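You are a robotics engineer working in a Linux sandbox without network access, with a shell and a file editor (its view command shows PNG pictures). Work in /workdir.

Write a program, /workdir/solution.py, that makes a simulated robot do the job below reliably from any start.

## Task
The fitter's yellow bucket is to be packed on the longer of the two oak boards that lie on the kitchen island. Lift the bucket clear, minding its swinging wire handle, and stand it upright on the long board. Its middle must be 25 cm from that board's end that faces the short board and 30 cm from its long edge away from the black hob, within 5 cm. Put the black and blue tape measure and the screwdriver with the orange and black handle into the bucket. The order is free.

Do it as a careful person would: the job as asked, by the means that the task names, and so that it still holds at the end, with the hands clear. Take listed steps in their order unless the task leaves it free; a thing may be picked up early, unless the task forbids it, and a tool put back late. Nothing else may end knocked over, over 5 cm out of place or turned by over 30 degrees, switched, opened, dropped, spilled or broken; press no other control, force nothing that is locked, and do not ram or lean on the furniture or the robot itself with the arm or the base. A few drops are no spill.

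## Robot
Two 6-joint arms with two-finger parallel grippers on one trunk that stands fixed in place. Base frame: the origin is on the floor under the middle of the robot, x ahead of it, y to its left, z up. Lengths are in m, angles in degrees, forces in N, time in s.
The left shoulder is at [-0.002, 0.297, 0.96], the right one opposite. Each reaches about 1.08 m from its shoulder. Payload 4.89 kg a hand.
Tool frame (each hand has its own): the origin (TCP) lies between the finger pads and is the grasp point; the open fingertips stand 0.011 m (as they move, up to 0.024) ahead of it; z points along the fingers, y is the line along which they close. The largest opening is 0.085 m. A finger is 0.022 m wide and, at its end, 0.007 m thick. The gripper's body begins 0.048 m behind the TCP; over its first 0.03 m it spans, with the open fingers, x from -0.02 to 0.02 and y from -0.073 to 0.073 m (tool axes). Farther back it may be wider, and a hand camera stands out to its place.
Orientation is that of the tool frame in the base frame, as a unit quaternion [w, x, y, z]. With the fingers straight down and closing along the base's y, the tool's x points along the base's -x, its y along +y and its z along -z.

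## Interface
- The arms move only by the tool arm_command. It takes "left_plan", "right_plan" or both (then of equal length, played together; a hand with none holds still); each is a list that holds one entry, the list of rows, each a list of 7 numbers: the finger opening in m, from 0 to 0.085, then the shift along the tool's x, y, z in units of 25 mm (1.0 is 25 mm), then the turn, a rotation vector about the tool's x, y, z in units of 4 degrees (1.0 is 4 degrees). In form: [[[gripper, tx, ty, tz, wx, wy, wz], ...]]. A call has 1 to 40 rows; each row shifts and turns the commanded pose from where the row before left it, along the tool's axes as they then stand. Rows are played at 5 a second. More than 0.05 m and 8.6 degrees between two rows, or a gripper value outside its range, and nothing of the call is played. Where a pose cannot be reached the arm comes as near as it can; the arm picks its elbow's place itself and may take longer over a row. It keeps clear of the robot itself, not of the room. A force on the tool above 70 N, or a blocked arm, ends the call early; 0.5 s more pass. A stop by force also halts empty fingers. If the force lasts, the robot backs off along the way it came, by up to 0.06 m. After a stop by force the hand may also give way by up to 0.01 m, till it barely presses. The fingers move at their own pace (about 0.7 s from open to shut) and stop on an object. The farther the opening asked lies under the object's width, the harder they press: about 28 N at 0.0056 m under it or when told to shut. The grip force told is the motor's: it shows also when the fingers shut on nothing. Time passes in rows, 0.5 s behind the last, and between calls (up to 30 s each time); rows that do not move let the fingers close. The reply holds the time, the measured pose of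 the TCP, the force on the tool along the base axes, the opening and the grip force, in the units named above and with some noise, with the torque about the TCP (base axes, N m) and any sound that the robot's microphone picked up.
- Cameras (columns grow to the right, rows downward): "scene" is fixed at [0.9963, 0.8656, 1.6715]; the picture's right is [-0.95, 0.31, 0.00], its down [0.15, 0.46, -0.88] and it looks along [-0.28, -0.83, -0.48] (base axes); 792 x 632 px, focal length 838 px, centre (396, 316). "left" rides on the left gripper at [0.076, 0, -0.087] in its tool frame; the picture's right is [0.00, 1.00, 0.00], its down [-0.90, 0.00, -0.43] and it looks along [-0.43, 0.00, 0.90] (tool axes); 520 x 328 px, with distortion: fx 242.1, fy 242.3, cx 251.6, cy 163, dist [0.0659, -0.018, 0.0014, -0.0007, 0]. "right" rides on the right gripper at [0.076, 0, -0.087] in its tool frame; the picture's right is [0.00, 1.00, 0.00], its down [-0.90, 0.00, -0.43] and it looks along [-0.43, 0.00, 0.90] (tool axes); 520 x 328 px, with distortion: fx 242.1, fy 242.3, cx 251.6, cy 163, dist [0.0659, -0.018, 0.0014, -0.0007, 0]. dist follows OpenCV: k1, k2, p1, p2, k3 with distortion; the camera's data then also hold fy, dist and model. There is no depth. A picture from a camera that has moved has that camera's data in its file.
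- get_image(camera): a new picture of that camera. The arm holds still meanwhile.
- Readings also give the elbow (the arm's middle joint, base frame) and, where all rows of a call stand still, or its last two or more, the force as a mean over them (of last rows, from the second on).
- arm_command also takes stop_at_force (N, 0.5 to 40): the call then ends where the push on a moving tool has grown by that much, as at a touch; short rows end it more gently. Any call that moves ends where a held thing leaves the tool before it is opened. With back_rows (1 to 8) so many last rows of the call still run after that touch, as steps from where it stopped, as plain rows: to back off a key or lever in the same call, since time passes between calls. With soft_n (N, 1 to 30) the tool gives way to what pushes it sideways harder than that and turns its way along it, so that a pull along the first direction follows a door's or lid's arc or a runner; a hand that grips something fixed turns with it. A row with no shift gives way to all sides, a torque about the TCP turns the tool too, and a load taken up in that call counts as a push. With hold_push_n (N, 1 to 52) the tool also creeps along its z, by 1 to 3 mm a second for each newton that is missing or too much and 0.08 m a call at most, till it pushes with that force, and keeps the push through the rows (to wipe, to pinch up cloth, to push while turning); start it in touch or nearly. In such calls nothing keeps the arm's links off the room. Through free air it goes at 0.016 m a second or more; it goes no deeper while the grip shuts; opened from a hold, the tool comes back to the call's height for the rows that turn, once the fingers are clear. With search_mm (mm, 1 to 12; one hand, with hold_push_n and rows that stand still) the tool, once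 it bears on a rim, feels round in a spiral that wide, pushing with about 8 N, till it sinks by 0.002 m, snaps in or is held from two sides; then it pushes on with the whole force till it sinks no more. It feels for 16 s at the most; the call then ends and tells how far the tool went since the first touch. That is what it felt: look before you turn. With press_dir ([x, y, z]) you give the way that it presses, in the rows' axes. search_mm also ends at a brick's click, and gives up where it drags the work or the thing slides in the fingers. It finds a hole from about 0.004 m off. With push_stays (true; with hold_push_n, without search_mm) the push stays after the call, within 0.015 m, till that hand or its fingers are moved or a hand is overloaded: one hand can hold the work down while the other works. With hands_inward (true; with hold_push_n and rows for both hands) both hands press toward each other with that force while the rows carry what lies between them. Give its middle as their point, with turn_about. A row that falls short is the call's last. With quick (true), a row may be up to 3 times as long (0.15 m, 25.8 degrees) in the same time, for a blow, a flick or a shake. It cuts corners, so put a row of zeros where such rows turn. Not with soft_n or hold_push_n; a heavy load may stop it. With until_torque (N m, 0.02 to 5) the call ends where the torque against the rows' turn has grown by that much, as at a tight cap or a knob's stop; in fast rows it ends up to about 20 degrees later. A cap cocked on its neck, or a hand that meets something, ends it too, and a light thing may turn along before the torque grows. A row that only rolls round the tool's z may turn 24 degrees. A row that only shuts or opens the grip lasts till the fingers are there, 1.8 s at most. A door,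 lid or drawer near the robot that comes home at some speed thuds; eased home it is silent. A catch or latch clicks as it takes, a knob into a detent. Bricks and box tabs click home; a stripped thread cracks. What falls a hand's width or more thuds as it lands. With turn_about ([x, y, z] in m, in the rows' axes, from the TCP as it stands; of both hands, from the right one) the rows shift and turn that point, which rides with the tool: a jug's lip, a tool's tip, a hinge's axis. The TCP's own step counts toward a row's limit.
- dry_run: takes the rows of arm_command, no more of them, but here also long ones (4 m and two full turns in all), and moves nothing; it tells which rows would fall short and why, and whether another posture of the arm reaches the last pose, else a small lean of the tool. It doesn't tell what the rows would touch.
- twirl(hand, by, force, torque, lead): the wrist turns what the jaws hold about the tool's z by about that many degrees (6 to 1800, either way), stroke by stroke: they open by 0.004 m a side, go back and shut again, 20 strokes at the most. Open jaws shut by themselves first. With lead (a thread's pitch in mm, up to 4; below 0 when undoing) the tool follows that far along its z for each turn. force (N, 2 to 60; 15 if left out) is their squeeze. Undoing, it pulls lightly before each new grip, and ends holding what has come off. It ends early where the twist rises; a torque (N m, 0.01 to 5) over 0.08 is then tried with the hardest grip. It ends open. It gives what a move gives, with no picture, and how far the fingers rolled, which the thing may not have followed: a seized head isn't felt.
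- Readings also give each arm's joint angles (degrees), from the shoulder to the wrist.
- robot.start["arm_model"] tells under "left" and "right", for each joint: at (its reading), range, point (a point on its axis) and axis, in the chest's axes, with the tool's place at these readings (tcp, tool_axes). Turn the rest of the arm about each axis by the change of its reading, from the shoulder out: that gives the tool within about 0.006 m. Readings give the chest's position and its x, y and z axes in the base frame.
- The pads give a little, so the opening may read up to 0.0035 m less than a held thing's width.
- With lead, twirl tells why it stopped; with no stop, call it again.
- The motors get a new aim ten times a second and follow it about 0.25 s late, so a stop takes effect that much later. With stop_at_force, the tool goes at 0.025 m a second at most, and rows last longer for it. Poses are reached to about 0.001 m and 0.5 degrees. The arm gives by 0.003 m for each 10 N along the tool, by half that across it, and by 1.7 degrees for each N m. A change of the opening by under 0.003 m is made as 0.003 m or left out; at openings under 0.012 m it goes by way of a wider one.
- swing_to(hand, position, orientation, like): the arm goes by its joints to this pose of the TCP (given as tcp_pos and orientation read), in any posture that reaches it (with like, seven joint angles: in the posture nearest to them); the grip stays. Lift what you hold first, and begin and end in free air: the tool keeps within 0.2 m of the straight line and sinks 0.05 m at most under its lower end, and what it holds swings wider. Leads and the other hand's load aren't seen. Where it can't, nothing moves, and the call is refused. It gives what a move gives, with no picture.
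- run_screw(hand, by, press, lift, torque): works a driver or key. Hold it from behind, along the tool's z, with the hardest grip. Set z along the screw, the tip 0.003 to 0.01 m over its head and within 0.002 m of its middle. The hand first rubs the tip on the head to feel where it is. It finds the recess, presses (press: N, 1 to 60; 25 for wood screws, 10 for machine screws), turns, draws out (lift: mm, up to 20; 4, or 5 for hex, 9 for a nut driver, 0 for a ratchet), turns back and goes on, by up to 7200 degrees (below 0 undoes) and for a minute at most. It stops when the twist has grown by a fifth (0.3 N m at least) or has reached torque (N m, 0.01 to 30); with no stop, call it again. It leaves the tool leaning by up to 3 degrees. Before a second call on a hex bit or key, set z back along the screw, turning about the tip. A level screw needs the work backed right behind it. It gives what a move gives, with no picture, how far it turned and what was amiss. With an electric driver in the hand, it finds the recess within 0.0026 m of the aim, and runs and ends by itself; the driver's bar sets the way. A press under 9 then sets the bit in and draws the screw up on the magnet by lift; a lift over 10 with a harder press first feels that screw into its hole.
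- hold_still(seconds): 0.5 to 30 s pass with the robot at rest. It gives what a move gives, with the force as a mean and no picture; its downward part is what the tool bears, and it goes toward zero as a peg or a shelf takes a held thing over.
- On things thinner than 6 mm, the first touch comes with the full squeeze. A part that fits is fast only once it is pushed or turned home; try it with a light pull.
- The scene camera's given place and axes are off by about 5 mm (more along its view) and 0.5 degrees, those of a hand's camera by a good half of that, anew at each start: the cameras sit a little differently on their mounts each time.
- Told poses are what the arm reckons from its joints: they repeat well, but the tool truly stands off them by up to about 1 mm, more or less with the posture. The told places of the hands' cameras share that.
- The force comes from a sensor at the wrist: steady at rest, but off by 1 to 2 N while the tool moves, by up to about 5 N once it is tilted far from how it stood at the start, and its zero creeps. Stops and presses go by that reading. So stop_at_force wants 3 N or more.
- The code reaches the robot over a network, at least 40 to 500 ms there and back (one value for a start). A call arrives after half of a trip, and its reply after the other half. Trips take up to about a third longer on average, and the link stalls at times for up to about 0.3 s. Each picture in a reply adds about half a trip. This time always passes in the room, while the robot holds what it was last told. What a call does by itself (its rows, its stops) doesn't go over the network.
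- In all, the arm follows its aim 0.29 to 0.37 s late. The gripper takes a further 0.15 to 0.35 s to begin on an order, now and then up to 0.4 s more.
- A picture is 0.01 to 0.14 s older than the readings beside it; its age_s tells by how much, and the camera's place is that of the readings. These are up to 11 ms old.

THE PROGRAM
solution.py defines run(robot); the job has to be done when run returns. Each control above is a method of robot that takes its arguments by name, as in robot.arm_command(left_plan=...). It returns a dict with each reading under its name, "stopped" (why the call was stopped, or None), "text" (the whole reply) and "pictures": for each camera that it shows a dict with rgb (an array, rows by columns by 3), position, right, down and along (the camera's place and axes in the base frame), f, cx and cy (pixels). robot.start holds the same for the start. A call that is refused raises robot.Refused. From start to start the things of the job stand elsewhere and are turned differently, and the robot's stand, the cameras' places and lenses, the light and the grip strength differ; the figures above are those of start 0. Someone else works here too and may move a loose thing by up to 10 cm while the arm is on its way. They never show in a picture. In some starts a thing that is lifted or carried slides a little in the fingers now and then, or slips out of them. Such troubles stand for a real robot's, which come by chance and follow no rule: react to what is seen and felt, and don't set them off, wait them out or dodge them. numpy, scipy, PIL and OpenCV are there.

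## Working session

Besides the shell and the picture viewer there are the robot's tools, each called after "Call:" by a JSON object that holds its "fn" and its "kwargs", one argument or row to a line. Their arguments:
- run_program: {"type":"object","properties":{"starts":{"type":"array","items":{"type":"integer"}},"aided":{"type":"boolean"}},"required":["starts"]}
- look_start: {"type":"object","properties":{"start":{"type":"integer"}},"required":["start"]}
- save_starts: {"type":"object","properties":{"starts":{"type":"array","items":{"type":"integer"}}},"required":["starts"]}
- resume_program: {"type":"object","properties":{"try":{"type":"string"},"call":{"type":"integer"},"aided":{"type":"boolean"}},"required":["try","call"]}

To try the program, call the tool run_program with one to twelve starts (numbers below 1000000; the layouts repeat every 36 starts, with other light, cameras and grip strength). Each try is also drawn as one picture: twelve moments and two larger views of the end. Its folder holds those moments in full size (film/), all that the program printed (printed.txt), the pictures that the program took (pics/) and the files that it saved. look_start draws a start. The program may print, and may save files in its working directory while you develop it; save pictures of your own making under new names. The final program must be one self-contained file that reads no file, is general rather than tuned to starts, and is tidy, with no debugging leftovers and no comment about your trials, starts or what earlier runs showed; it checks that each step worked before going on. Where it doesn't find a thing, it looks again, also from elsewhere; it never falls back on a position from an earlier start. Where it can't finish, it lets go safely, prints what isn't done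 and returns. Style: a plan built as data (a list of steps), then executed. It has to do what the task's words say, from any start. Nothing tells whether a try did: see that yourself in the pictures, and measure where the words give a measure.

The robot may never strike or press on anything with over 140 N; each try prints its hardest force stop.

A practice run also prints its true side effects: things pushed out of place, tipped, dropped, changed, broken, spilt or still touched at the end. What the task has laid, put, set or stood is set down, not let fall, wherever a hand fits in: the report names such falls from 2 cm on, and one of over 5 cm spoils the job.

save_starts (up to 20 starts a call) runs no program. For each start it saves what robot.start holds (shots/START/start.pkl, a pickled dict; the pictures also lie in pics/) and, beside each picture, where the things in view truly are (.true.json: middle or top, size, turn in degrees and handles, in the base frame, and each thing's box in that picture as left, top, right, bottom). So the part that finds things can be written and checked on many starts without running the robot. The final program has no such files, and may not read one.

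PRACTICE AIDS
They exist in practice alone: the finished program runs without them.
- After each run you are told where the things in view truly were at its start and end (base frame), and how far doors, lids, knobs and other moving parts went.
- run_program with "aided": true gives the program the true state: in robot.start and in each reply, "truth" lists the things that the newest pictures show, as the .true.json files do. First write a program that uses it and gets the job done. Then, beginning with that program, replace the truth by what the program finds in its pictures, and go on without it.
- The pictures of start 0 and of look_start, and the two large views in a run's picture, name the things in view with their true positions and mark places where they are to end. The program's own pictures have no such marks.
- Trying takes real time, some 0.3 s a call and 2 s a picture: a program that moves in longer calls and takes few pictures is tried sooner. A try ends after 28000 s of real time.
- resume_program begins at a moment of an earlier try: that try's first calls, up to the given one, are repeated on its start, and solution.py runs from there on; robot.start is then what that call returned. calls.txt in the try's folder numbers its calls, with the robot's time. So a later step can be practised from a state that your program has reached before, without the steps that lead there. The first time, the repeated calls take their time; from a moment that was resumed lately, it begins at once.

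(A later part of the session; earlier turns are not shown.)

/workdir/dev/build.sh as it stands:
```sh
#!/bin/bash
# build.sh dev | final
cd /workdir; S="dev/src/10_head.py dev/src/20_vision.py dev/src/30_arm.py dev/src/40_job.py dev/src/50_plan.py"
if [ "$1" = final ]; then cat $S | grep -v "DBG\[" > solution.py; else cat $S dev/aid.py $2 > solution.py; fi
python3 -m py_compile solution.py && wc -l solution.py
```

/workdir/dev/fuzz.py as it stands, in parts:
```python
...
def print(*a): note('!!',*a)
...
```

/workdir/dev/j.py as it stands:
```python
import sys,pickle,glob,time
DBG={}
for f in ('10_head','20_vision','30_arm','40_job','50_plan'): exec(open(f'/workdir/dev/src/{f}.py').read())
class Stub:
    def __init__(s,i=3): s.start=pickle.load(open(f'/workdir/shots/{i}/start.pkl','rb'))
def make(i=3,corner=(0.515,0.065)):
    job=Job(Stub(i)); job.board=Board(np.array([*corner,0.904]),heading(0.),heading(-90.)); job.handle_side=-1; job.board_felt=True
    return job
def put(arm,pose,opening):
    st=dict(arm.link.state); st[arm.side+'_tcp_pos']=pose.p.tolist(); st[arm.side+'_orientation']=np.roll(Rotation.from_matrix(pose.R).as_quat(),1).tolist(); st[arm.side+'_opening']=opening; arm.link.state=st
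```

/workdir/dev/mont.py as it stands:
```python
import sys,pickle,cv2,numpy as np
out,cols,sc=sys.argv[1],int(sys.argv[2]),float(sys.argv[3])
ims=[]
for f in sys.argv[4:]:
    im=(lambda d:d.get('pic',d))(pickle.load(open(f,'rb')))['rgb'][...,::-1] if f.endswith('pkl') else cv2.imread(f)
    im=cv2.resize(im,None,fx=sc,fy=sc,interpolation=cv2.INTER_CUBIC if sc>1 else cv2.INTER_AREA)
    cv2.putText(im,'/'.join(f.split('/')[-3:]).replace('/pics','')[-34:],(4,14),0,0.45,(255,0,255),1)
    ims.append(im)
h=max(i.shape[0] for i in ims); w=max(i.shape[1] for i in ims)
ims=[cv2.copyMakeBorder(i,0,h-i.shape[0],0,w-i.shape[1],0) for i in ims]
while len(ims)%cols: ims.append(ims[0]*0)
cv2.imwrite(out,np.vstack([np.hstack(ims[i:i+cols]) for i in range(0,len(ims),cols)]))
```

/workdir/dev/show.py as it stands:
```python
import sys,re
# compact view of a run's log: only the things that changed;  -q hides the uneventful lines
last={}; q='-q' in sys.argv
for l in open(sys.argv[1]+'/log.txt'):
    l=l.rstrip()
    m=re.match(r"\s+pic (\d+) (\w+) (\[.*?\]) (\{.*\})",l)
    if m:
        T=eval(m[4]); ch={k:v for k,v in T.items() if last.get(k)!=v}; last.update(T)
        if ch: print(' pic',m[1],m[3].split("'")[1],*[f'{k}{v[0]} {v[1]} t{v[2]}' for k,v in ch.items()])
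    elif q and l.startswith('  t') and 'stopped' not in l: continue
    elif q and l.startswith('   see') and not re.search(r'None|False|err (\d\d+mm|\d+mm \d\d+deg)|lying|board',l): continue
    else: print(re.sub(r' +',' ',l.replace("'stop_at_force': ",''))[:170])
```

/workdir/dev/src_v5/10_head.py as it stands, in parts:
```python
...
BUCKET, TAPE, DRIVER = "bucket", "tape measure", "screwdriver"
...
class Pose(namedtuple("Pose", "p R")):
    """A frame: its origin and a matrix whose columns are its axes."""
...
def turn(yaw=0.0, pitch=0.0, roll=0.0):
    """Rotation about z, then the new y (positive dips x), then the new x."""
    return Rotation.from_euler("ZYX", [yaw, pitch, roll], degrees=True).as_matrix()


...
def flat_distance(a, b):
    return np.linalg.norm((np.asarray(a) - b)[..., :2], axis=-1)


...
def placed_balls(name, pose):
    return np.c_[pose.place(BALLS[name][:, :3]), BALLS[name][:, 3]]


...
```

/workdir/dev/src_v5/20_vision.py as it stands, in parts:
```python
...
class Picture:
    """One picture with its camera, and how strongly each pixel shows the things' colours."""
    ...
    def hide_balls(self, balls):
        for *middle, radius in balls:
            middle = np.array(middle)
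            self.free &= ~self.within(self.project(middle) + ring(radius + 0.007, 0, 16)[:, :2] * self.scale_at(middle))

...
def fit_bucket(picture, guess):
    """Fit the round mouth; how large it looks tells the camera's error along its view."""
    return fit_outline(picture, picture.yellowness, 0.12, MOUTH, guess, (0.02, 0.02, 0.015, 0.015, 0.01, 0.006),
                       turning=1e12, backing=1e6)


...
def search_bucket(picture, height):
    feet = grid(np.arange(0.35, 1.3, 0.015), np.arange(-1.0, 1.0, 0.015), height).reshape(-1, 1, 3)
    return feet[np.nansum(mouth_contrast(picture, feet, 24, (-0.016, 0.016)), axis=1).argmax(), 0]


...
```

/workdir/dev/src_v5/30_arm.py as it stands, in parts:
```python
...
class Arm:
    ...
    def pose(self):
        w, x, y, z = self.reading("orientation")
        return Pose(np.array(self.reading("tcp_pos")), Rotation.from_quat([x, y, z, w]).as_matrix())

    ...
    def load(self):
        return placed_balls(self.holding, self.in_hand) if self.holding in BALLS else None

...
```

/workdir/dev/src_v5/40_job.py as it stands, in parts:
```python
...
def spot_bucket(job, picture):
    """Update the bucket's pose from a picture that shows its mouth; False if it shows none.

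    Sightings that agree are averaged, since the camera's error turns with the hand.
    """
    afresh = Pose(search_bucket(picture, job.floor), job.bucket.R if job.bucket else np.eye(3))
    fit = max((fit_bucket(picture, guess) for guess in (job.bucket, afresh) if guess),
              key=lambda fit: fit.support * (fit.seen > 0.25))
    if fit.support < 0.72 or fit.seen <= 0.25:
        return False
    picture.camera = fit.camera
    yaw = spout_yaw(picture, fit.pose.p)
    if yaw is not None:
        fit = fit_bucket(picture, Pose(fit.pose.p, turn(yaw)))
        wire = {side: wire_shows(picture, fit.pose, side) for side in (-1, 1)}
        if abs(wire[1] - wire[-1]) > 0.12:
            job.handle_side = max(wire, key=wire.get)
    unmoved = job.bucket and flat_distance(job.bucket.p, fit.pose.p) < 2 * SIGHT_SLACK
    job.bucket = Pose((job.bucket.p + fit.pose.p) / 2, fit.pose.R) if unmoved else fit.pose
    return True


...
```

```bash
cd /workdir; python3 dev/show.py runs/024_start37 | awk '/put the screwdriver/,/put the tape/' | cut -c1-150 | head -24; echo; python3 dev/show.py runs/024_start47 | awk '/set the screwdriver/,/lift the bucket/' | cut -c1-150 | head -30; python3 dev/mont.py /tmp/m.png 3 0.85 runs/024_start37/v01[456].pkl runs/024_start47/v00[678].pkl
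```

```text
== put the screwdriver into the bucket 152.7
 pic 12 pick_up bucket[0.754, -0.246, 1.036] 29.0 t0
 see 12 screwdriver [ 0.769 -0.474 0.919] 52 err 2mm 0deg [1.08 1. 1. 0.98 3.22 0.62]
 t 166.2 right [0.7354, -0.5166, 0.9317] F [-0.5, 0.1, 0.1] w 0.0848 {5}
 see 13 screwdriver [ 0.77 -0.474 0.919] 52 err 3mm 0deg [1.06 0.98 0.92 1.1 3.19 0.67]
 t 168.4 right [0.7354, -0.5167, 0.9318] F [-0.3, -0.7, 0.2] w 0.0331 {}
 WAY screwdriver z 0.97 at 243 gap [0.015] under 0.0 up 0.4 [-68. 15. 14. 0. 20.] 278
 pic 14 lower_into_bucket cross [0.712, -0.185, 1.229] 59.0 t17
 HELD screwdriver [-2. -2. 1.] tilt 17 17
 see 14 bucket False False -1 False
 NEAR EDGE 0.014 30
 pic 15 view cross [0.543, -0.245, 1.354] -160.0 t30
 HELD screwdriver [ 2. -0. 2.] tilt 30 29
 see 15 bucket [ 0.755 -0.241 0.904] 30 -1 err 5mm 1deg
 WAY screwdriver z 0.97 at 233 gap [0.015] under -0.0 up 0.8 [-70. 15. 14. 0. 20.] 263
 NEAR EDGE 0.015 35
 pic 16 lower_into_bucket cross [0.757, -0.243, 1.224] 48.0 t13
 HELD screwdriver [-3. -2. 1.] tilt 13 12
 see 16 bucket [ 0.755 -0.244 0.904] 32 -1 err 3mm 3deg
 t 202.6 right [0.726, -0.2825, 1.1084] F [-1.5, -0.1, -0.9] w 0.0331 {5}
 t 208.9 right [0.7266, -0.2821, 0.9906] F [-0.4, 0.1, -0.8] w 0.0331 {5}
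 t 211.9 right [0.7257, -0.2821, 0.9701] F [-1.5, -0.1, 0.0] w 0.0331 {4}
 t 213.4 right [0.7258, -0.2821, 0.9702] F [-0.6, -0.7, -0.3] w 0.0464 {}
 t 226.9 right [0.7244, -0.2511, 1.2308] F [-0.5, -0.2, 0.6] w 0.0852 {}

== set the screwdriver aside 70.0
 see 6 screwdriver [ 0.612 -0.01 0.919] -75 err 4mm 1deg [1.05 0.97 1. 1.27 2.52 0.76]
 t 89.7 right [0.5983, 0.0426, 0.9314] F [-0.3, 0.2, 0.6] w 0.085 {5}
 pic 7 pick_up cross [0.666, -0.079, 0.919] -72.0 t0
 see 7 screwdriver [0.641 0.026 0.919] 101 err 108mm 173deg [0.66 0.87 0.61 1.26 2.94 0.12]
 see 8 screwdriver [ 0.667 -0.082 0.919] -73 err 3mm 0deg [0.99 0.99 1. 1.26 2.63 0.65]
 see 9 screwdriver [ 0.667 -0.083 0.919] -73 err 4mm 1deg [1.05 0.97 1. 1.27 2.54 0.7 ]
 t 115.0 right [0.6516, -0.0303, 0.9319] F [-0.2, 0.0, 0.6] w 0.085 {5}
 see 10 screwdriver [ 0.667 -0.082 0.919] -73 err 3mm 1deg [1.03 0.95 0.88 1.46 2.41 0.69]
 t 117.7 right [0.6516, -0.0303, 0.9318] F [-0.3, -0.1, 0.2] w 0.0335 {}
 t 133.5 right [0.6899, -0.5147, 0.9486] F [0.0, 0.1, -0.6] w 0.0335 {5}
 t 136.1 right [0.6898, -0.5148, 0.932] F [0.0, 0.3, 0.4] w 0.0335 {4} stopped in row 9 (right hand): the force on the tool changed by as much as was 
 t 139.6 right [0.6899, -0.5147, 0.9321] F [0.2, 0.3, 0.0] w 0.085 {}
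 pic 11 lay_aside cross [0.722, -0.476, 0.919] 50.0 t0
 see 11 screwdriver [ 0.723 -0.472 0.919] 50 err 4mm 0deg [1.06 0.98 1. 1.11 2.56 0.65]
== lift the bucket to the long board's near corner 142.0
```

View /tmp/m.png

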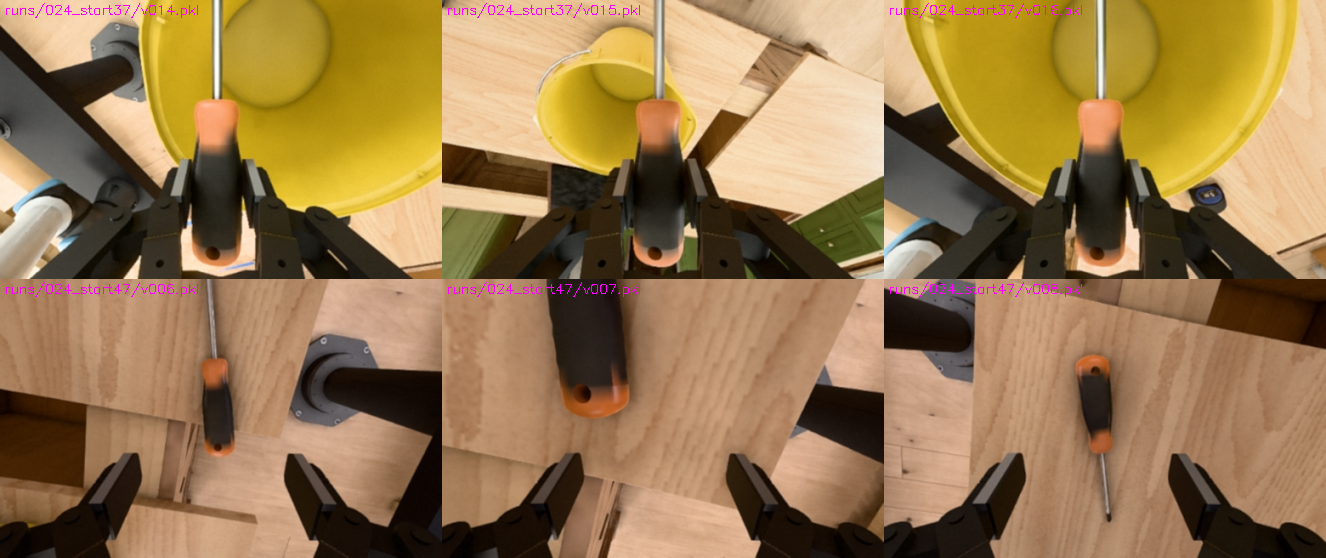

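```bash
cd /workdir; export OMP_NUM_THREADS=1 OPENBLAS_NUM_THREADS=1; cat > /tmp/t7.py <<'EOF'
exec(open('/workdir/dev/j.py').read())
R=[]
for f in sorted(glob.glob('runs/019*/v*.pkl')+glob.glob('runs/02[0124]*/v*.pkl')):
    v=pickle.load(open(f,'rb')); t=v['truth'].get('bucket'); p=Picture(v['pic'],v['opening'])
    a=fit_bucket(p,Pose(search_bucket(p,0.904),turn(25))); e=flat_distance(a.pose.p,t['centre'])*1e3 if t else 999
    R.append((a.seen,a.support,e))
    if '024_start37/v014' in f: print('v014',R[-1])
R=np.array(R)
for lo,hi in ((0.05,0.1),(0.1,0.15),(0.15,0.2),(0.2,0.25),(0.25,0.3),(0.3,1.01)):
    for s in (0.72,0.85):
        m=(R[:,0]>lo)&(R[:,0]<=hi)&(R[:,1]>s); print(lo,hi,s,m.sum(),np.sort(R[m,2])[::-1][:8].round())
EOF
python3 /tmp/t7.py 2>&1 | grep -v -i warn | cut -c1-200
```

```text
v014 (np.float64(0.2777777777777778), 0.7410531720519066, np.float64(8.38650955278233))
0.05 0.1 0.72 57 [373. 363. 362. 359. 337. 334. 329. 328.]
0.05 0.1 0.85 31 [363. 362. 359. 337. 334. 328. 326. 325.]
0.1 0.15 0.72 13 [332. 325. 304. 304. 304. 303. 303. 295.]
0.1 0.15 0.85 5 [325.  19.  19.  19.   5.]
0.15 0.2 0.72 2 [15.  2.]
0.15 0.2 0.85 2 [15.  2.]
0.2 0.25 0.72 30 [20. 16. 13. 12. 12. 11. 10. 10.]
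0.2 0.25 0.85 28 [20. 16. 13. 12. 12. 10.  9.  9.]
0.25 0.3 0.72 50 [16. 16. 16. 15. 15. 15. 15. 14.]
0.25 0.3 0.85 21 [16. 15. 13. 10.  9.  9.  6.  5.]
0.3 1.01 0.72 420 [10. 10. 10.  9.  9.  9.  8.  8.]
0.3 1.01 0.85 405 [10. 10. 10.  9.  9.  9.  8.  8.]
```

```bash
cd /workdir; export OMP_NUM_THREADS=1 OPENBLAS_NUM_THREADS=1; python3 - <<'EOF'
def sub(f,a,b):
    s=open(f).read(); assert s.count(a)==1,(a,s.count(a)); open(f,'w').write(s.replace(a,b))
J='dev/src/40_job.py'
sub(J,'''    fit = max((fit_bucket(picture, guess) for guess in (job.bucket, afresh) if guess),
              key=lambda fit: fit.support * (fit.seen > 0.25))
    if fit.support < 0.72 or fit.seen <= 0.25:
        return False
''','''    fits = [fit_bucket(picture, guess) for guess in (job.bucket, afresh) if guess]
    fit = max((fit for fit in fits if fit.seen > 0.17), key=lambda fit: fit.support, default=None)
    if fit is None or fit.support < 0.72:
        return False
''')
EOF
cat > /tmp/t8.py <<'EOF'
exec(open('/workdir/dev/j.py').read())
v=pickle.load(open('runs/024_start37/v014.pkl','rb')); p=Picture(v['pic'],v['opening'])
p.hide_balls(placed_balls(DRIVER,Pose(np.array([0.712,-0.185,1.229]),turn(59,17))))
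for g in (np.array([0.713,-0.185,0.904]),search_bucket(p,0.904)):
    a=fit_bucket(p,Pose(g,turn(29))); print(g,a.pose.p,a.support,a.seen)
EOF
python3 /tmp/t8.py
```

```text
[ 0.713 -0.185  0.904] [ 0.69937228 -0.18265564  0.904     ] 0.3184775772873338 0.4111111111111111
[ 0.74  -0.25   0.904] [ 0.75538725 -0.24584785  0.904     ] 1.0 0.2222222222222222
```

```bash
cd /workdir; cp -r dev/src dev/src_v6; dev/build.sh final; python3 dev/lint.py; md5sum solution.py
```

```text
1467 solution.py
60f6e34fdfd189cc07ca5bbfdd5c4e33  solution.py
```

Call:
{"fn": "run_program", "kwargs": {
  "starts": [18,19,20,21,22,23,24,25]
}}

```text
start 18: the program ran to its end; ended at 313 s after 107 calls; force stops 0; side effects: none; picture: runs/025_start18/film.png
truly, at the start (base frame, m): bucket middle [0.8, 0.29, 1.036], turned 0.0 degrees; long oak board top [0.85, -0.516, 0.904], turned -90.0 degrees; tape measure middle [0.805, -0.149, 0.937], turned -167.0 degrees; cross screwdriver middle [0.618, -0.094, 0.919], turned 93.0 degrees
truly, at the end (base frame, m): bucket middle [0.814, -0.238, 1.036], turned 19.0 degrees; long oak board top [0.85, -0.516, 0.904], turned -90.0 degrees
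truly, parts that move: bucket handle turns from 93 (shut) to -93 (open) degrees: 93 at the start, 93 to 93 on the way, 93 at the end
The packed bucket stands at its place.

start 19: the program ran to its end; ended at 308 s after 109 calls; force stops 0; side effects: none; picture: runs/025_start19/film.png
truly, at the start (base frame, m): bucket middle [0.8, 0.24, 1.036], turned 0.0 degrees; long oak board top [0.85, -0.566, 0.904], turned -90.0 degrees; tape measure middle [0.806, -0.164, 0.937], turned 104.0 degrees; cross screwdriver middle [0.691, -0.46, 0.919], turned -170.0 degrees
truly, at the end (base frame, m): bucket middle [0.809, -0.281, 1.036], turned 23.0 degrees; long oak board top [0.85, -0.566, 0.904], turned -90.0 degrees
truly, parts that move: right island door turns from 0 (shut) to 100 (open) degrees: 0 at the start, 0 to 0 on the way, 0 at the end; bucket handle turns from 93 (shut) to -93 (open) degrees: 93 at the start, 93 to 93 on the way, 93 at the end
The packed bucket stands at its place.

start 20: the program ran to its end; ended at 399 s after 136 calls; force stops 0; side effects: none; picture: runs/025_start20/film.png
truly, at the start (base frame, m): bucket middle [0.8, 0.34, 1.036], turned 0.0 degrees; long oak board top [0.85, -0.466, 0.904], turned -90.0 degrees; tape measure middle [0.803, 0.001, 0.937], turned 104.0 degrees; cross screwdriver middle [0.614, -0.132, 0.919], turned -41.0 degrees
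truly, at the end (base frame, m): bucket middle [0.817, -0.183, 1.036], turned 34.0 degrees
truly, parts that move: bucket handle turns from 93 (shut) to -93 (open) degrees: 93 at the start, 93 to 93 on the way, 93 at the end; middle island door turns from 0 (shut) to 100 (open) degrees: 0 at the start, 0 to 0 on the way, 0 at the end
Could not set the tape measure aside: the tape measure has slipped out of the right hand.
Could not set the tape measure aside: the tape measure has slipped out of the right hand.
Could not set the screwdriver aside: the screwdriver has slipped out of the right hand.
The packed bucket stands at its place.

start 21: the program ran to its end; ended at 399 s after 145 calls; force stops 0; side effects: none; picture: runs/025_start21/film.png
truly, at the start (base frame, m): bucket middle [0.8, 0.24, 1.036], turned 0.0 degrees; long oak board top [0.85, -0.566, 0.904], turned -90.0 degrees; tape measure middle [0.794, -0.147, 0.937], turned -65.0 degrees; cross screwdriver middle [0.648, -0.114, 0.919], turned -108.0 degrees
truly, at the end (base frame, m): bucket middle [0.814, -0.283, 1.036], turned 24.0 degrees; long oak board top [0.85, -0.566, 0.904], turned -90.0 degrees
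truly, parts that move: bucket handle turns from 93 (shut) to -93 (open) degrees: 93 at the start, 93 to 93 on the way, 93 at the end; middle island door turns from 0 (shut) to 100 (open) degrees: 0 at the start, 0 to 0 on the way, 0 at the end
Could not set the tape measure aside: the tape measure has slipped out of the right hand.
Could not set the tape measure aside: the tape measure has slipped out of the right hand.
Could not set the tape measure aside: the tape measure has slipped out of the right hand.
The packed bucket stands at its place.

start 22: the program ran to its end; ended at 316 s after 107 calls; force stops 0; side effects: none; picture: runs/025_start22/film.png
truly, at the start (base frame, m): bucket middle [0.85, 0.24, 1.036], turned 0.0 degrees; long oak board top [0.9, -0.566, 0.904], turned -90.0 degrees; tape measure middle [0.723, -0.273, 0.937], turned 57.0 degrees; cross screwdriver middle [0.829, -0.158, 0.919], turned 13.0 degrees
truly, at the end (base frame, m): bucket middle [0.865, -0.282, 1.036], turned 24.0 degrees; long oak board top [0.9, -0.566, 0.904], turned -90.0 degrees
truly, parts that move: right island door turns from 0 (shut) to 100 (open) degrees: 0 at the start, 0 to 0 on the way, 0 at the end; bucket handle turns from 93 (shut) to -93 (open) degrees: 93 at the start, 93 to 93 on the way, 93 at the end; middle island door turns from 0 (shut) to 100 (open) degrees: 0 at the start, 0 to 0 on the way, 0 at the end
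The packed bucket stands at its place.

start 23: the program ran to its end; ended at 450 s after 155 calls; force stops 0; side effects: none; picture: runs/025_start23/film.png
truly, at the start (base frame, m): bucket middle [0.8, 0.34, 1.036], turned 0.0 degrees; long oak board top [0.85, -0.466, 0.904], turned -90.0 degrees; tape measure middle [0.753, -0.041, 0.937], turned 149.0 degrees; cross screwdriver middle [0.598, -0.403, 0.919], turned -95.0 degrees
truly, at the end (base frame, m): bucket middle [0.815, -0.188, 1.036], turned 32.0 degrees; long oak board top [0.85, -0.466, 0.904], turned -90.0 degrees
truly, parts that move: right island door turns from 0 (shut) to 100 (open) degrees: 0 at the start, 0 to 0 on the way, 0 at the end; bucket handle turns from 93 (shut) to -93 (open) degrees: 93 at the start, 93 to 93 on the way, 93 at the end
Could not put the screwdriver into the bucket: the screwdriver has slipped out of the right hand.
Could not put the screwdriver into the bucket: the screwdriver has slipped out of the right hand.
Could not put the screwdriver into the bucket: the screwdriver has slipped out of the right hand.
The packed bucket stands at its place.

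start 24: the program ran to its end; ended at 350 s after 114 calls; force stops 0; side effects: none; picture: runs/025_start24/film.png
truly, at the start (base frame, m): bucket middle [0.8, 0.29, 1.036], turned 0.0 degrees; long oak board top [0.85, -0.516, 0.904], turned -90.0 degrees; tape measure middle [0.718, -0.257, 0.937], turned 0.0 degrees; cross screwdriver middle [0.709, -0.062, 0.919], turned 73.0 degrees
truly, at the end (base frame, m): bucket middle [0.812, -0.234, 1.036], turned 22.0 degrees; long oak board top [0.85, -0.516, 0.904], turned -90.0 degrees
truly, parts that move: right island door turns from 0 (shut) to 100 (open) degrees: 0 at the start, 0 to 0 on the way, 0 at the end; bucket handle turns from 93 (shut) to -93 (open) degrees: 93 at the start, 93 to 93 on the way, 93 at the end; middle island door turns from 0 (shut) to 100 (open) degrees: 0 at the start, 0 to 0 on the way, 0 at the end
The packed bucket stands at its place.

start 25: the program ran to its end; ended at 456 s after 174 calls; force stops 0; side effects: none; picture: runs/025_start25/film.png
truly, at the start (base frame, m): bucket middle [0.8, 0.34, 1.036], turned 0.0 degrees; long oak board top [0.85, -0.466, 0.904], turned -90.0 degrees; tape measure middle [0.796, -0.109, 0.937], turned -52.0 degrees; cross screwdriver middle [0.684, -0.077, 0.919], turned 85.0 degrees
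truly, at the end (base frame, m): bucket middle [0.817, -0.18, 1.036], turned 30.0 degrees; long oak board top [0.85, -0.466, 0.904], turned -90.0 degrees
truly, parts that move: bucket handle turns from 93 (shut) to -93 (open) degrees: 93 at the start, 93 to 93 on the way, 93 at the end; middle island door turns from 0 (shut) to 100 (open) degrees: 0 at the start, 0 to 0 on the way, 0 at the end
Could not set the screwdriver aside: the screwdriver has slipped out of the right hand.
Could not put the screwdriver into the bucket: the screwdriver has slipped out of the right hand.
Could not put the screwdriver into the bucket: the screwdriver has slipped out of the right hand.
Could not put the screwdriver into the bucket: the screwdriver has slipped out of the right hand.
The packed bucket stands at its place.
```

```bash
cd /workdir; md5sum solution.py; python3 dev/mont.py /tmp/m.png 3 0.85 $(for s in 18 19 20 21 22 23 24 25; do ls runs/025_start$s/pics/*.png | tail -1; done)
```

```text
60f6e34fdfd189cc07ca5bbfdd5c4e33  solution.py
```

View /tmp/m.png

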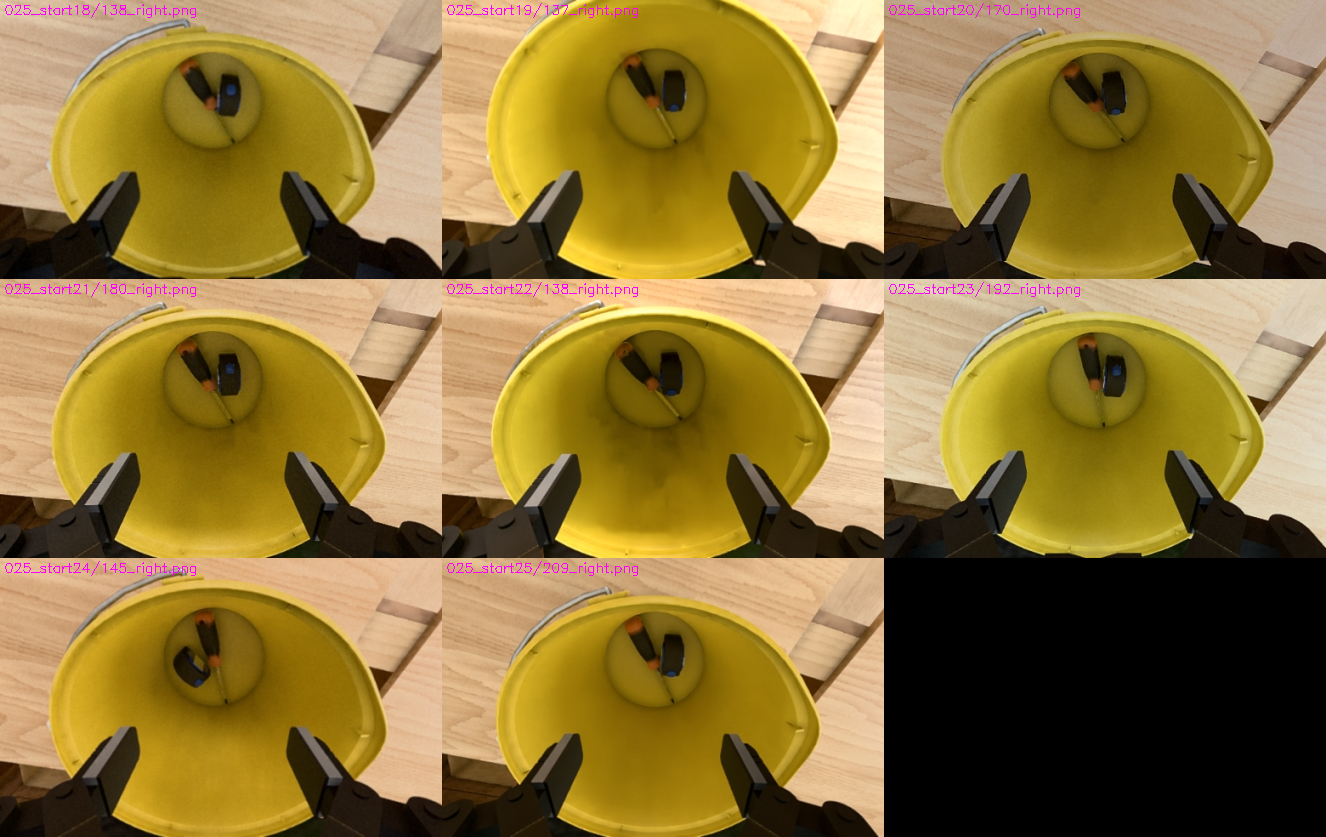

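Call:
{"fn": "run_program", "kwargs": {
  "starts": [26,27,28,29,30,31,32,33,34,35]
}}

```text
start 26: the program ran to its end; ended at 431 s after 150 calls; force stops 0; side effects: none; picture: runs/026_start26/film.png
truly, at the start (base frame, m): bucket middle [0.85, 0.24, 1.036], turned 0.0 degrees; long oak board top [0.9, -0.566, 0.904], turned -90.0 degrees; tape measure middle [0.808, -0.112, 0.937], turned -84.0 degrees; cross screwdriver middle [0.623, -0.497, 0.919], turned -50.0 degrees
truly, at the end (base frame, m): bucket middle [0.863, -0.287, 1.036], turned 27.0 degrees; long oak board top [0.9, -0.566, 0.904], turned -90.0 degrees
truly, parts that move: bucket handle turns from 93 (shut) to -93 (open) degrees: 93 at the start, 93 to 93 on the way, 93 at the end
Could not set the tape measure aside: the tape measure has slipped out of the right hand.
Could not set the tape measure aside: the tape measure has slipped out of the right hand.
Could not set the tape measure aside: the tape measure has slipped out of the right hand.
The packed bucket stands at its place.

start 27: the program ran to its end; ended at 555 s after 212 calls; force stops 0; side effects: none; picture: runs/026_start27/film.png
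truly, at the start (base frame, m): bucket middle [0.8, 0.29, 1.036], turned 0.0 degrees; long oak board top [0.85, -0.516, 0.904], turned -90.0 degrees; tape measure middle [0.728, -0.157, 0.937], turned -78.0 degrees; cross screwdriver middle [0.594, -0.272, 0.919], turned -10.0 degrees
truly, at the end (base frame, m): bucket middle [0.815, -0.239, 1.036], turned 18.0 degrees; long oak board top [0.85, -0.516, 0.904], turned -90.0 degrees
truly, parts that move: bucket handle turns from 93 (shut) to -93 (open) degrees: 93 at the start, 93 to 93 on the way, 93 at the end; right island door turns from 0 (shut) to 100 (open) degrees: 0 at the start, 0 to 0 on the way, 0 at the end
Could not put the screwdriver into the bucket: the screwdriver has slipped out of the right hand.
Could not put the screwdriver into the bucket: the screwdriver has slipped out of the right hand.
Could not set the screwdriver aside: the screwdriver has slipped out of the right hand.
Could not set the screwdriver aside: the screwdriver has slipped out of the right hand.
The packed bucket stands at its place.

start 28: the program ran to its end; ended at 327 s after 108 calls; force stops 0; side effects: none; picture: runs/026_start28/film.png
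truly, at the start (base frame, m): bucket middle [0.8, 0.24, 1.036], turned 0.0 degrees; long oak board top [0.85, -0.566, 0.904], turned -90.0 degrees; tape measure middle [0.715, -0.183, 0.937], turned 31.0 degrees; cross screwdriver middle [0.71, -0.374, 0.919], turned -17.0 degrees
truly, at the end (base frame, m): bucket middle [0.818, -0.285, 1.036], turned 19.0 degrees; long oak board top [0.85, -0.566, 0.904], turned -90.0 degrees
truly, parts that move: right island door turns from 0 (shut) to 100 (open) degrees: 0 at the start, 0 to 0 on the way, 0 at the end; bucket handle turns from 93 (shut) to -93 (open) degrees: 93 at the start, 93 to 93 on the way, 93 at the end
The packed bucket stands at its place.

start 29: the program ran to its end; ended at 425 s after 157 calls; force stops 0; side effects: none; picture: runs/026_start29/film.png
truly, at the start (base frame, m): bucket middle [0.8, 0.29, 1.036], turned 0.0 degrees; long oak board top [0.85, -0.516, 0.904], turned -90.0 degrees; tape measure middle [0.742, -0.126, 0.937], turned -123.0 degrees; cross screwdriver middle [0.786, -0.308, 0.919], turned -133.0 degrees
truly, at the end (base frame, m): bucket middle [0.815, -0.228, 1.036], turned 25.0 degrees; long oak board top [0.85, -0.516, 0.904], turned -90.0 degrees
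truly, parts that move: right island door turns from 0 (shut) to 100 (open) degrees: 0 at the start, 0 to 0 on the way, 0 at the end; bucket handle turns from 93 (shut) to -93 (open) degrees: 93 at the start, 93 to 93 on the way, 93 at the end
Could not set the tape measure aside: the tape measure has slipped out of the right hand.
Could not set the screwdriver aside: the screwdriver has slipped out of the right hand.
Could not put the screwdriver into the bucket: the screwdriver has slipped out of the right hand.
The packed bucket stands at its place.

start 30: the program ran to its end; ended at 342 s after 114 calls; force stops 0; side effects: none; picture: runs/026_start30/film.png
truly, at the start (base frame, m): bucket middle [0.8, 0.24, 1.036], turned 0.0 degrees; long oak board top [0.85, -0.566, 0.904], turned -90.0 degrees; tape measure middle [0.785, -0.186, 0.937], turned -92.0 degrees; cross screwdriver middle [0.607, -0.303, 0.919], turned -137.0 degrees
truly, at the end (base frame, m): bucket middle [0.812, -0.286, 1.036], turned 15.0 degrees; long oak board top [0.85, -0.566, 0.904], turned -90.0 degrees
truly, parts that move: right island door turns from 0 (shut) to 100 (open) degrees: 0 at the start, 0 to 0 on the way, 0 at the end; bucket handle turns from 93 (shut) to -93 (open) degrees: 93 at the start, 93 to 93 on the way, 93 at the end
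The packed bucket stands at its place.

start 31: the program ran to its end; ended at 553 s after 218 calls; force stops 0; side effects: none; picture: runs/026_start31/film.png
truly, at the start (base frame, m): bucket middle [0.8, 0.29, 1.036], turned 0.0 degrees; long oak board top [0.85, -0.516, 0.904], turned -90.0 degrees; tape measure middle [0.713, -0.16, 0.937], turned 48.0 degrees; cross screwdriver middle [0.617, -0.467, 0.919], turned 81.0 degrees
truly, at the end (base frame, m): bucket middle [0.821, -0.223, 1.036], turned 32.0 degrees; long oak board top [0.85, -0.516, 0.904], turned -90.0 degrees
truly, parts that move: right island door turns from 0 (shut) to 100 (open) degrees: 0 at the start, 0 to 0 on the way, 0 at the end; bucket handle turns from 93 (shut) to -93 (open) degrees: 93 at the start, 93 to 93 on the way, 93 at the end
Could not set the tape measure aside: the tape measure has slipped out of the right hand.
Could not set the tape measure aside: the tape measure has slipped out of the right hand.
Could not set the screwdriver aside: the screwdriver has slipped out of the right hand.
Could not lift the bucket to the long board's near corner: the bucket was halted on its way.
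Could not put the screwdriver into the bucket: the screwdriver has slipped out of the right hand.
Could not put the screwdriver into the bucket: the screwdriver has slipped out of the right hand.
The packed bucket stands at its place.

start 32: the program ran to its end; ended at 326 s after 107 calls; force stops 0; side effects: none; picture: runs/026_start32/film.png
truly, at the start (base frame, m): bucket middle [0.8, 0.29, 1.036], turned 0.0 degrees; long oak board top [0.85, -0.516, 0.904], turned -90.0 degrees; tape measure middle [0.813, -0.038, 0.937], turned -133.0 degrees; cross screwdriver middle [0.61, -0.292, 0.919], turned 75.0 degrees
truly, at the end (base frame, m): bucket middle [0.819, -0.235, 1.036], turned 20.0 degrees; long oak board top [0.85, -0.516, 0.904], turned -90.0 degrees
truly, parts that move: right island door turns from 0 (shut) to 100 (open) degrees: 0 at the start, 0 to 0 on the way, 0 at the end; bucket handle turns from 93 (shut) to -93 (open) degrees: 93 at the start, 93 to 93 on the way, 93 at the end
The packed bucket stands at its place.

start 33: the program ran to its end; ended at 336 s after 111 calls; force stops 0; side effects: none; picture: runs/026_start33/film.png
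truly, at the start (base frame, m): bucket middle [0.85, 0.29, 1.036], turned 0.0 degrees; long oak board top [0.9, -0.516, 0.904], turned -90.0 degrees; tape measure middle [0.705, -0.06, 0.937], turned 125.0 degrees; cross screwdriver middle [0.734, -0.286, 0.919], turned -90.0 degrees
truly, at the end (base frame, m): bucket middle [0.865, -0.227, 1.036], turned 30.0 degrees; long oak board top [0.9, -0.516, 0.904], turned -90.0 degrees
truly, parts that move: right island door turns from 0 (shut) to 100 (open) degrees: 0 at the start, 0 to 0 on the way, 0 at the end; bucket handle turns from 93 (shut) to -93 (open) degrees: 93 at the start, 93 to 93 on the way, 93 at the end
The packed bucket stands at its place.

start 34: the program ran to its end; ended at 310 s after 108 calls; force stops 0; side effects: none; picture: runs/026_start34/film.png
truly, at the start (base frame, m): bucket middle [0.8, 0.24, 1.036], turned 0.0 degrees; long oak board top [0.85, -0.566, 0.904], turned -90.0 degrees; tape measure middle [0.667, -0.178, 0.937], turned -131.0 degrees; cross screwdriver middle [0.675, -0.436, 0.919], turned -132.0 degrees
truly, at the end (base frame, m): bucket middle [0.81, -0.282, 1.036], turned 21.0 degrees; long oak board top [0.85, -0.566, 0.904], turned -90.0 degrees
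truly, parts that move: right island door turns from 0 (shut) to 100 (open) degrees: 0 at the start, 0 to 0 on the way, 0 at the end; bucket handle turns from 93 (shut) to -93 (open) degrees: 93 at the start, 93 to 93 on the way, 93 at the end
The packed bucket stands at its place.

start 35: the program ran to its end; ended at 308 s after 109 calls; force stops 0; side effects: none; picture: runs/026_start35/film.png
truly, at the start (base frame, m): bucket middle [0.8, 0.29, 1.036], turned 0.0 degrees; long oak board top [0.85, -0.516, 0.904], turned -90.0 degrees; tape measure middle [0.707, -0.082, 0.937], turned 57.0 degrees; cross screwdriver middle [0.575, -0.129, 0.919], turned -111.0 degrees
truly, at the end (base frame, m): bucket middle [0.814, -0.232, 1.036], turned 23.0 degrees; long oak board top [0.85, -0.516, 0.904], turned -90.0 degrees
truly, parts that move: bucket handle turns from 93 (shut) to -93 (open) degrees: 93 at the start, 93 to 93 on the way, 93 at the end; middle island door turns from 0 (shut) to 100 (open) degrees: 0 at the start, 0 to 0 on the way, 0 at the end; right island door turns from 0 (shut) to 100 (open) degrees: 0 at the start, 0 to 0 on the way, 0 at the end
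The packed bucket stands at its place.
```

```bash
cd /workdir; python3 dev/mont.py /tmp/m.png 4 0.68 $(for s in 26 27 28 29 30 31 32 33 34 35; do ls runs/026_start$s/pics/*.png | tail -1; done); python3 - <<'EOF'
import numpy as np
D={18:(.85,-.516,.814,-.238),19:(.85,-.566,.809,-.281),20:(.85,-.466,.817,-.183),21:(.85,-.566,.814,-.283),22:(.9,-.566,.865,-.282),23:(.85,-.466,.815,-.188),24:(.85,-.516,.812,-.234),25:(.85,-.466,.817,-.18),26:(.9,-.566,.863,-.287),27:(.85,-.516,.815,-.239),28:(.85,-.566,.818,-.285),29:(.85,-.516,.815,-.228),30:(.85,-.566,.812,-.286),31:(.85,-.516,.821,-.223),32:(.85,-.516,.819,-.235),33:(.9,-.516,.865,-.227),34:(.85,-.566,.81,-.282),35:(.85,-.516,.814,-.232)}
print({k:round(1e3*np.hypot(x-bx+.035,y-by-.281)) for k,(bx,by,x,y) in D.items()})
EOF
grep -c slipped runs/02[56]_start*/printed.txt | tr '\n' ' '; echo; awk '{printf "%s:%s:%s ", $1,$2,substr($4,1,3)}' runs/026_start31/calls.txt | cut -c1-3200; echo; ls runs/026_start31/pics/*.png | xargs -n1 basename | tr '\n' ' '
```

```text
{18: 3, 19: 7, 20: 3, 21: 2, 22: 3, 23: 3, 24: 3, 25: 5, 26: 3, 27: 4, 28: 3, 29: 7, 30: 3, 31: 13, 32: 4, 33: 8, 34: 6, 35: 3}
runs/025_start18/printed.txt:0 runs/025_start19/printed.txt:0 runs/025_start20/printed.txt:3 runs/025_start21/printed.txt:3 runs/025_start22/printed.txt:0 runs/025_start23/printed.txt:3 runs/025_start24/printed.txt:0 runs/025_start25/printed.txt:4 runs/026_start26/printed.txt:3 runs/026_start27/printed.txt:4 runs/026_start28/printed.txt:0 runs/026_start29/printed.txt:3 runs/026_start30/printed.txt:0 runs/026_start31/printed.txt:5 runs/026_start32/printed.txt:0 runs/026_start33/printed.txt:0 runs/026_start34/printed.txt:0 runs/026_start35/printed.txt:0 
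1:3.6:arm 2:4.8:arm 3:4.9:get 4:7.6:arm 5:7.7:get 6:13.0:arm 7:17.6:arm 8:20.9:arm 9:23.3:arm 10:27.6:arm 11:30.4:arm 12:30.5:get 13:34.4:arm 14:40.0:arm 15:40.2:get 16:45.7:arm 17:45.9:get 18:48.2:arm 19:50.1:arm 20:52.5:arm 21:53.7:hol 22:58.7:arm 23:61.7:arm 24:61.8:get 25:65.0:arm 26:69.0:arm 27:71.2:arm 28:71.3:get 29:73.9:arm 30:74.0:get 31:82.6:arm 32:82.7:get 33:88.6:arm 34:88.7:get 35:91.1:arm 36:92.8:arm 37:94.0:hol 38:102.6:arm 39:105.7:arm 40:105.8:get 41:108.9:arm 42:113.2:arm 43:115.2:arm 44:115.3:get 45:118.1:arm 46:118.2:get 47:126.8:arm 48:126.9:get 49:132.6:arm 50:132.7:get 51:135.0:arm 52:137.0:arm 53:145.1:arm 54:147.4:arm 55:150.2:arm 56:151.8:arm 57:154.2:arm 58:154.3:get 59:163.5:arm 60:164.5:arm 61:164.6:get 62:170.1:arm 63:170.2:get 64:172.6:arm 65:174.4:arm 66:175.5:hol 67:179.7:arm 68:182.7:arm 69:182.8:get 70:186.0:arm 71:189.0:arm 72:191.2:arm 73:191.3:get 74:194.4:arm 75:194.5:get 76:200.1:arm 77:200.2:get 78:205.7:arm 79:205.8:get 80:208.0:arm 81:210.0:arm 82:212.4:arm 83:214.8:arm 84:217.5:arm 85:218.6:hol 86:220.8:arm 87:223.1:arm 88:223.3:get 89:228.9:arm 90:232.1:arm 91:232.2:get 92:233.8:arm 93:238.2:arm 94:238.3:get 95:240.7:arm 96:243.6:arm 97:244.7:hol 98:248.0:arm 99:249.1:hol 100:252.2:arm 101:253.3:hol 102:255.1:arm 103:256.2:hol 104:258.1:arm 105:259.7:arm 106:264.1:arm 107:265.9:arm 108:266.0:get 109:269.7:arm 110:272.7:arm 111:272.8:get 112:275.2:arm 113:275.3:get 114:279.2:arm 115:282.9:arm 116:283.0:get 117:284.7:arm 118:289.0:arm 119:289.1:get 120:290.9:arm 121:293.9:arm 122:295.1:hol 123:303.3:arm 124:307.5:arm 125:308.6:hol 126:310.2:arm 127:311.3:hol 128:314.4:arm 129:316.6:arm 130:322.8:arm 131:326.2:arm 132:326.4:get 133:334.3:arm 134:334.4:get 135:339.9:arm 136:340.0:get 137:342.8:arm 138:344.8:arm 139:347.9:arm 140:351.4:arm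 141:352.5:hol 142:361.5:arm 143:362.4:arm 144:364.6:arm 145:364.7:get 146:369.4:arm 147:369.5:get 148:372.4:arm 149:372.5:get 150:375.6:arm 151:375.7:get 152:381.2:arm 153:381.3:get 154:384.1:arm 155:386.1:arm 156:388.9:arm 157:390.0:hol 158:396.2:arm 159:398.4:arm 160:398.5:get 161:403.1:arm 162:403.2:get 163:405.8:arm 164:405.9:get 165:408.9:arm 166:409.0:get 167:414.7:arm 168:414.8:get 169:417.1:arm 170:419.1:arm 171:421.3:arm 172:427.6:arm 173:427.8:get 174:434.6:arm 175:441.0:arm 176:443.9:arm 177:445.5:arm 178:450.4:arm 179:452.3:arm 180:454.1:arm 181:454.2:get 182:460.6:arm 183:460.7:get 184:466.4:arm 185:466.5:get 186:469.2:arm 187:471.0:arm 188:474.7:arm 189:481.3:arm 190:481.5:get 191:490.0:arm 192:496.4:arm 193:499.3:arm 194:500.4:hol 195:502.0:arm 196:507.6:arm 197:509.2:arm 198:511.0:arm 199:511.1:get 200:514.9:arm 201:515.0:get 202:516.8:arm 203:521.1:arm 204:521.2:get 205:523.3:arm 206:526.0:arm 207:527.2:hol 208:529.9:arm 209:534.3:arm 210:535.4:hol 211:537.4:arm 212:539.7:arm 213:543.6:arm 214:545.1:arm 215:545.2:get 216:547.6:arm 217:547.8:get 218:552.8:arm 

000_left.png 000_right.png 000_scene.png 003_right.png 006_right.png 016_left.png 021_right.png 024_right.png 033_left.png 039_right.png 041_right.png 044_right.png 047_right.png 055_left.png 061_right.png 063_right.png 066_right.png 068_right.png 079_right.png 083_right.png 085_right.png 093_left.png 097_right.png 100_right.png 102_right.png 105_right.png 115_right.png 119_left.png 122_left.png 138_left.png 142_right.png 144_right.png 147_left.png 151_left.png 166_right.png 168_right.png 170_right.png 181_right.png 183_right.png 185_right.png 187_right.png 189_right.png 197_right.png 199_right.png 202_right.png 204_right.png 206_right.png 212_right.png 221_right.png 223_right.png 225_right.png 231_right.png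 241_right.png 243_right.png 246_right.png 258_right.png 260_right.png 
```

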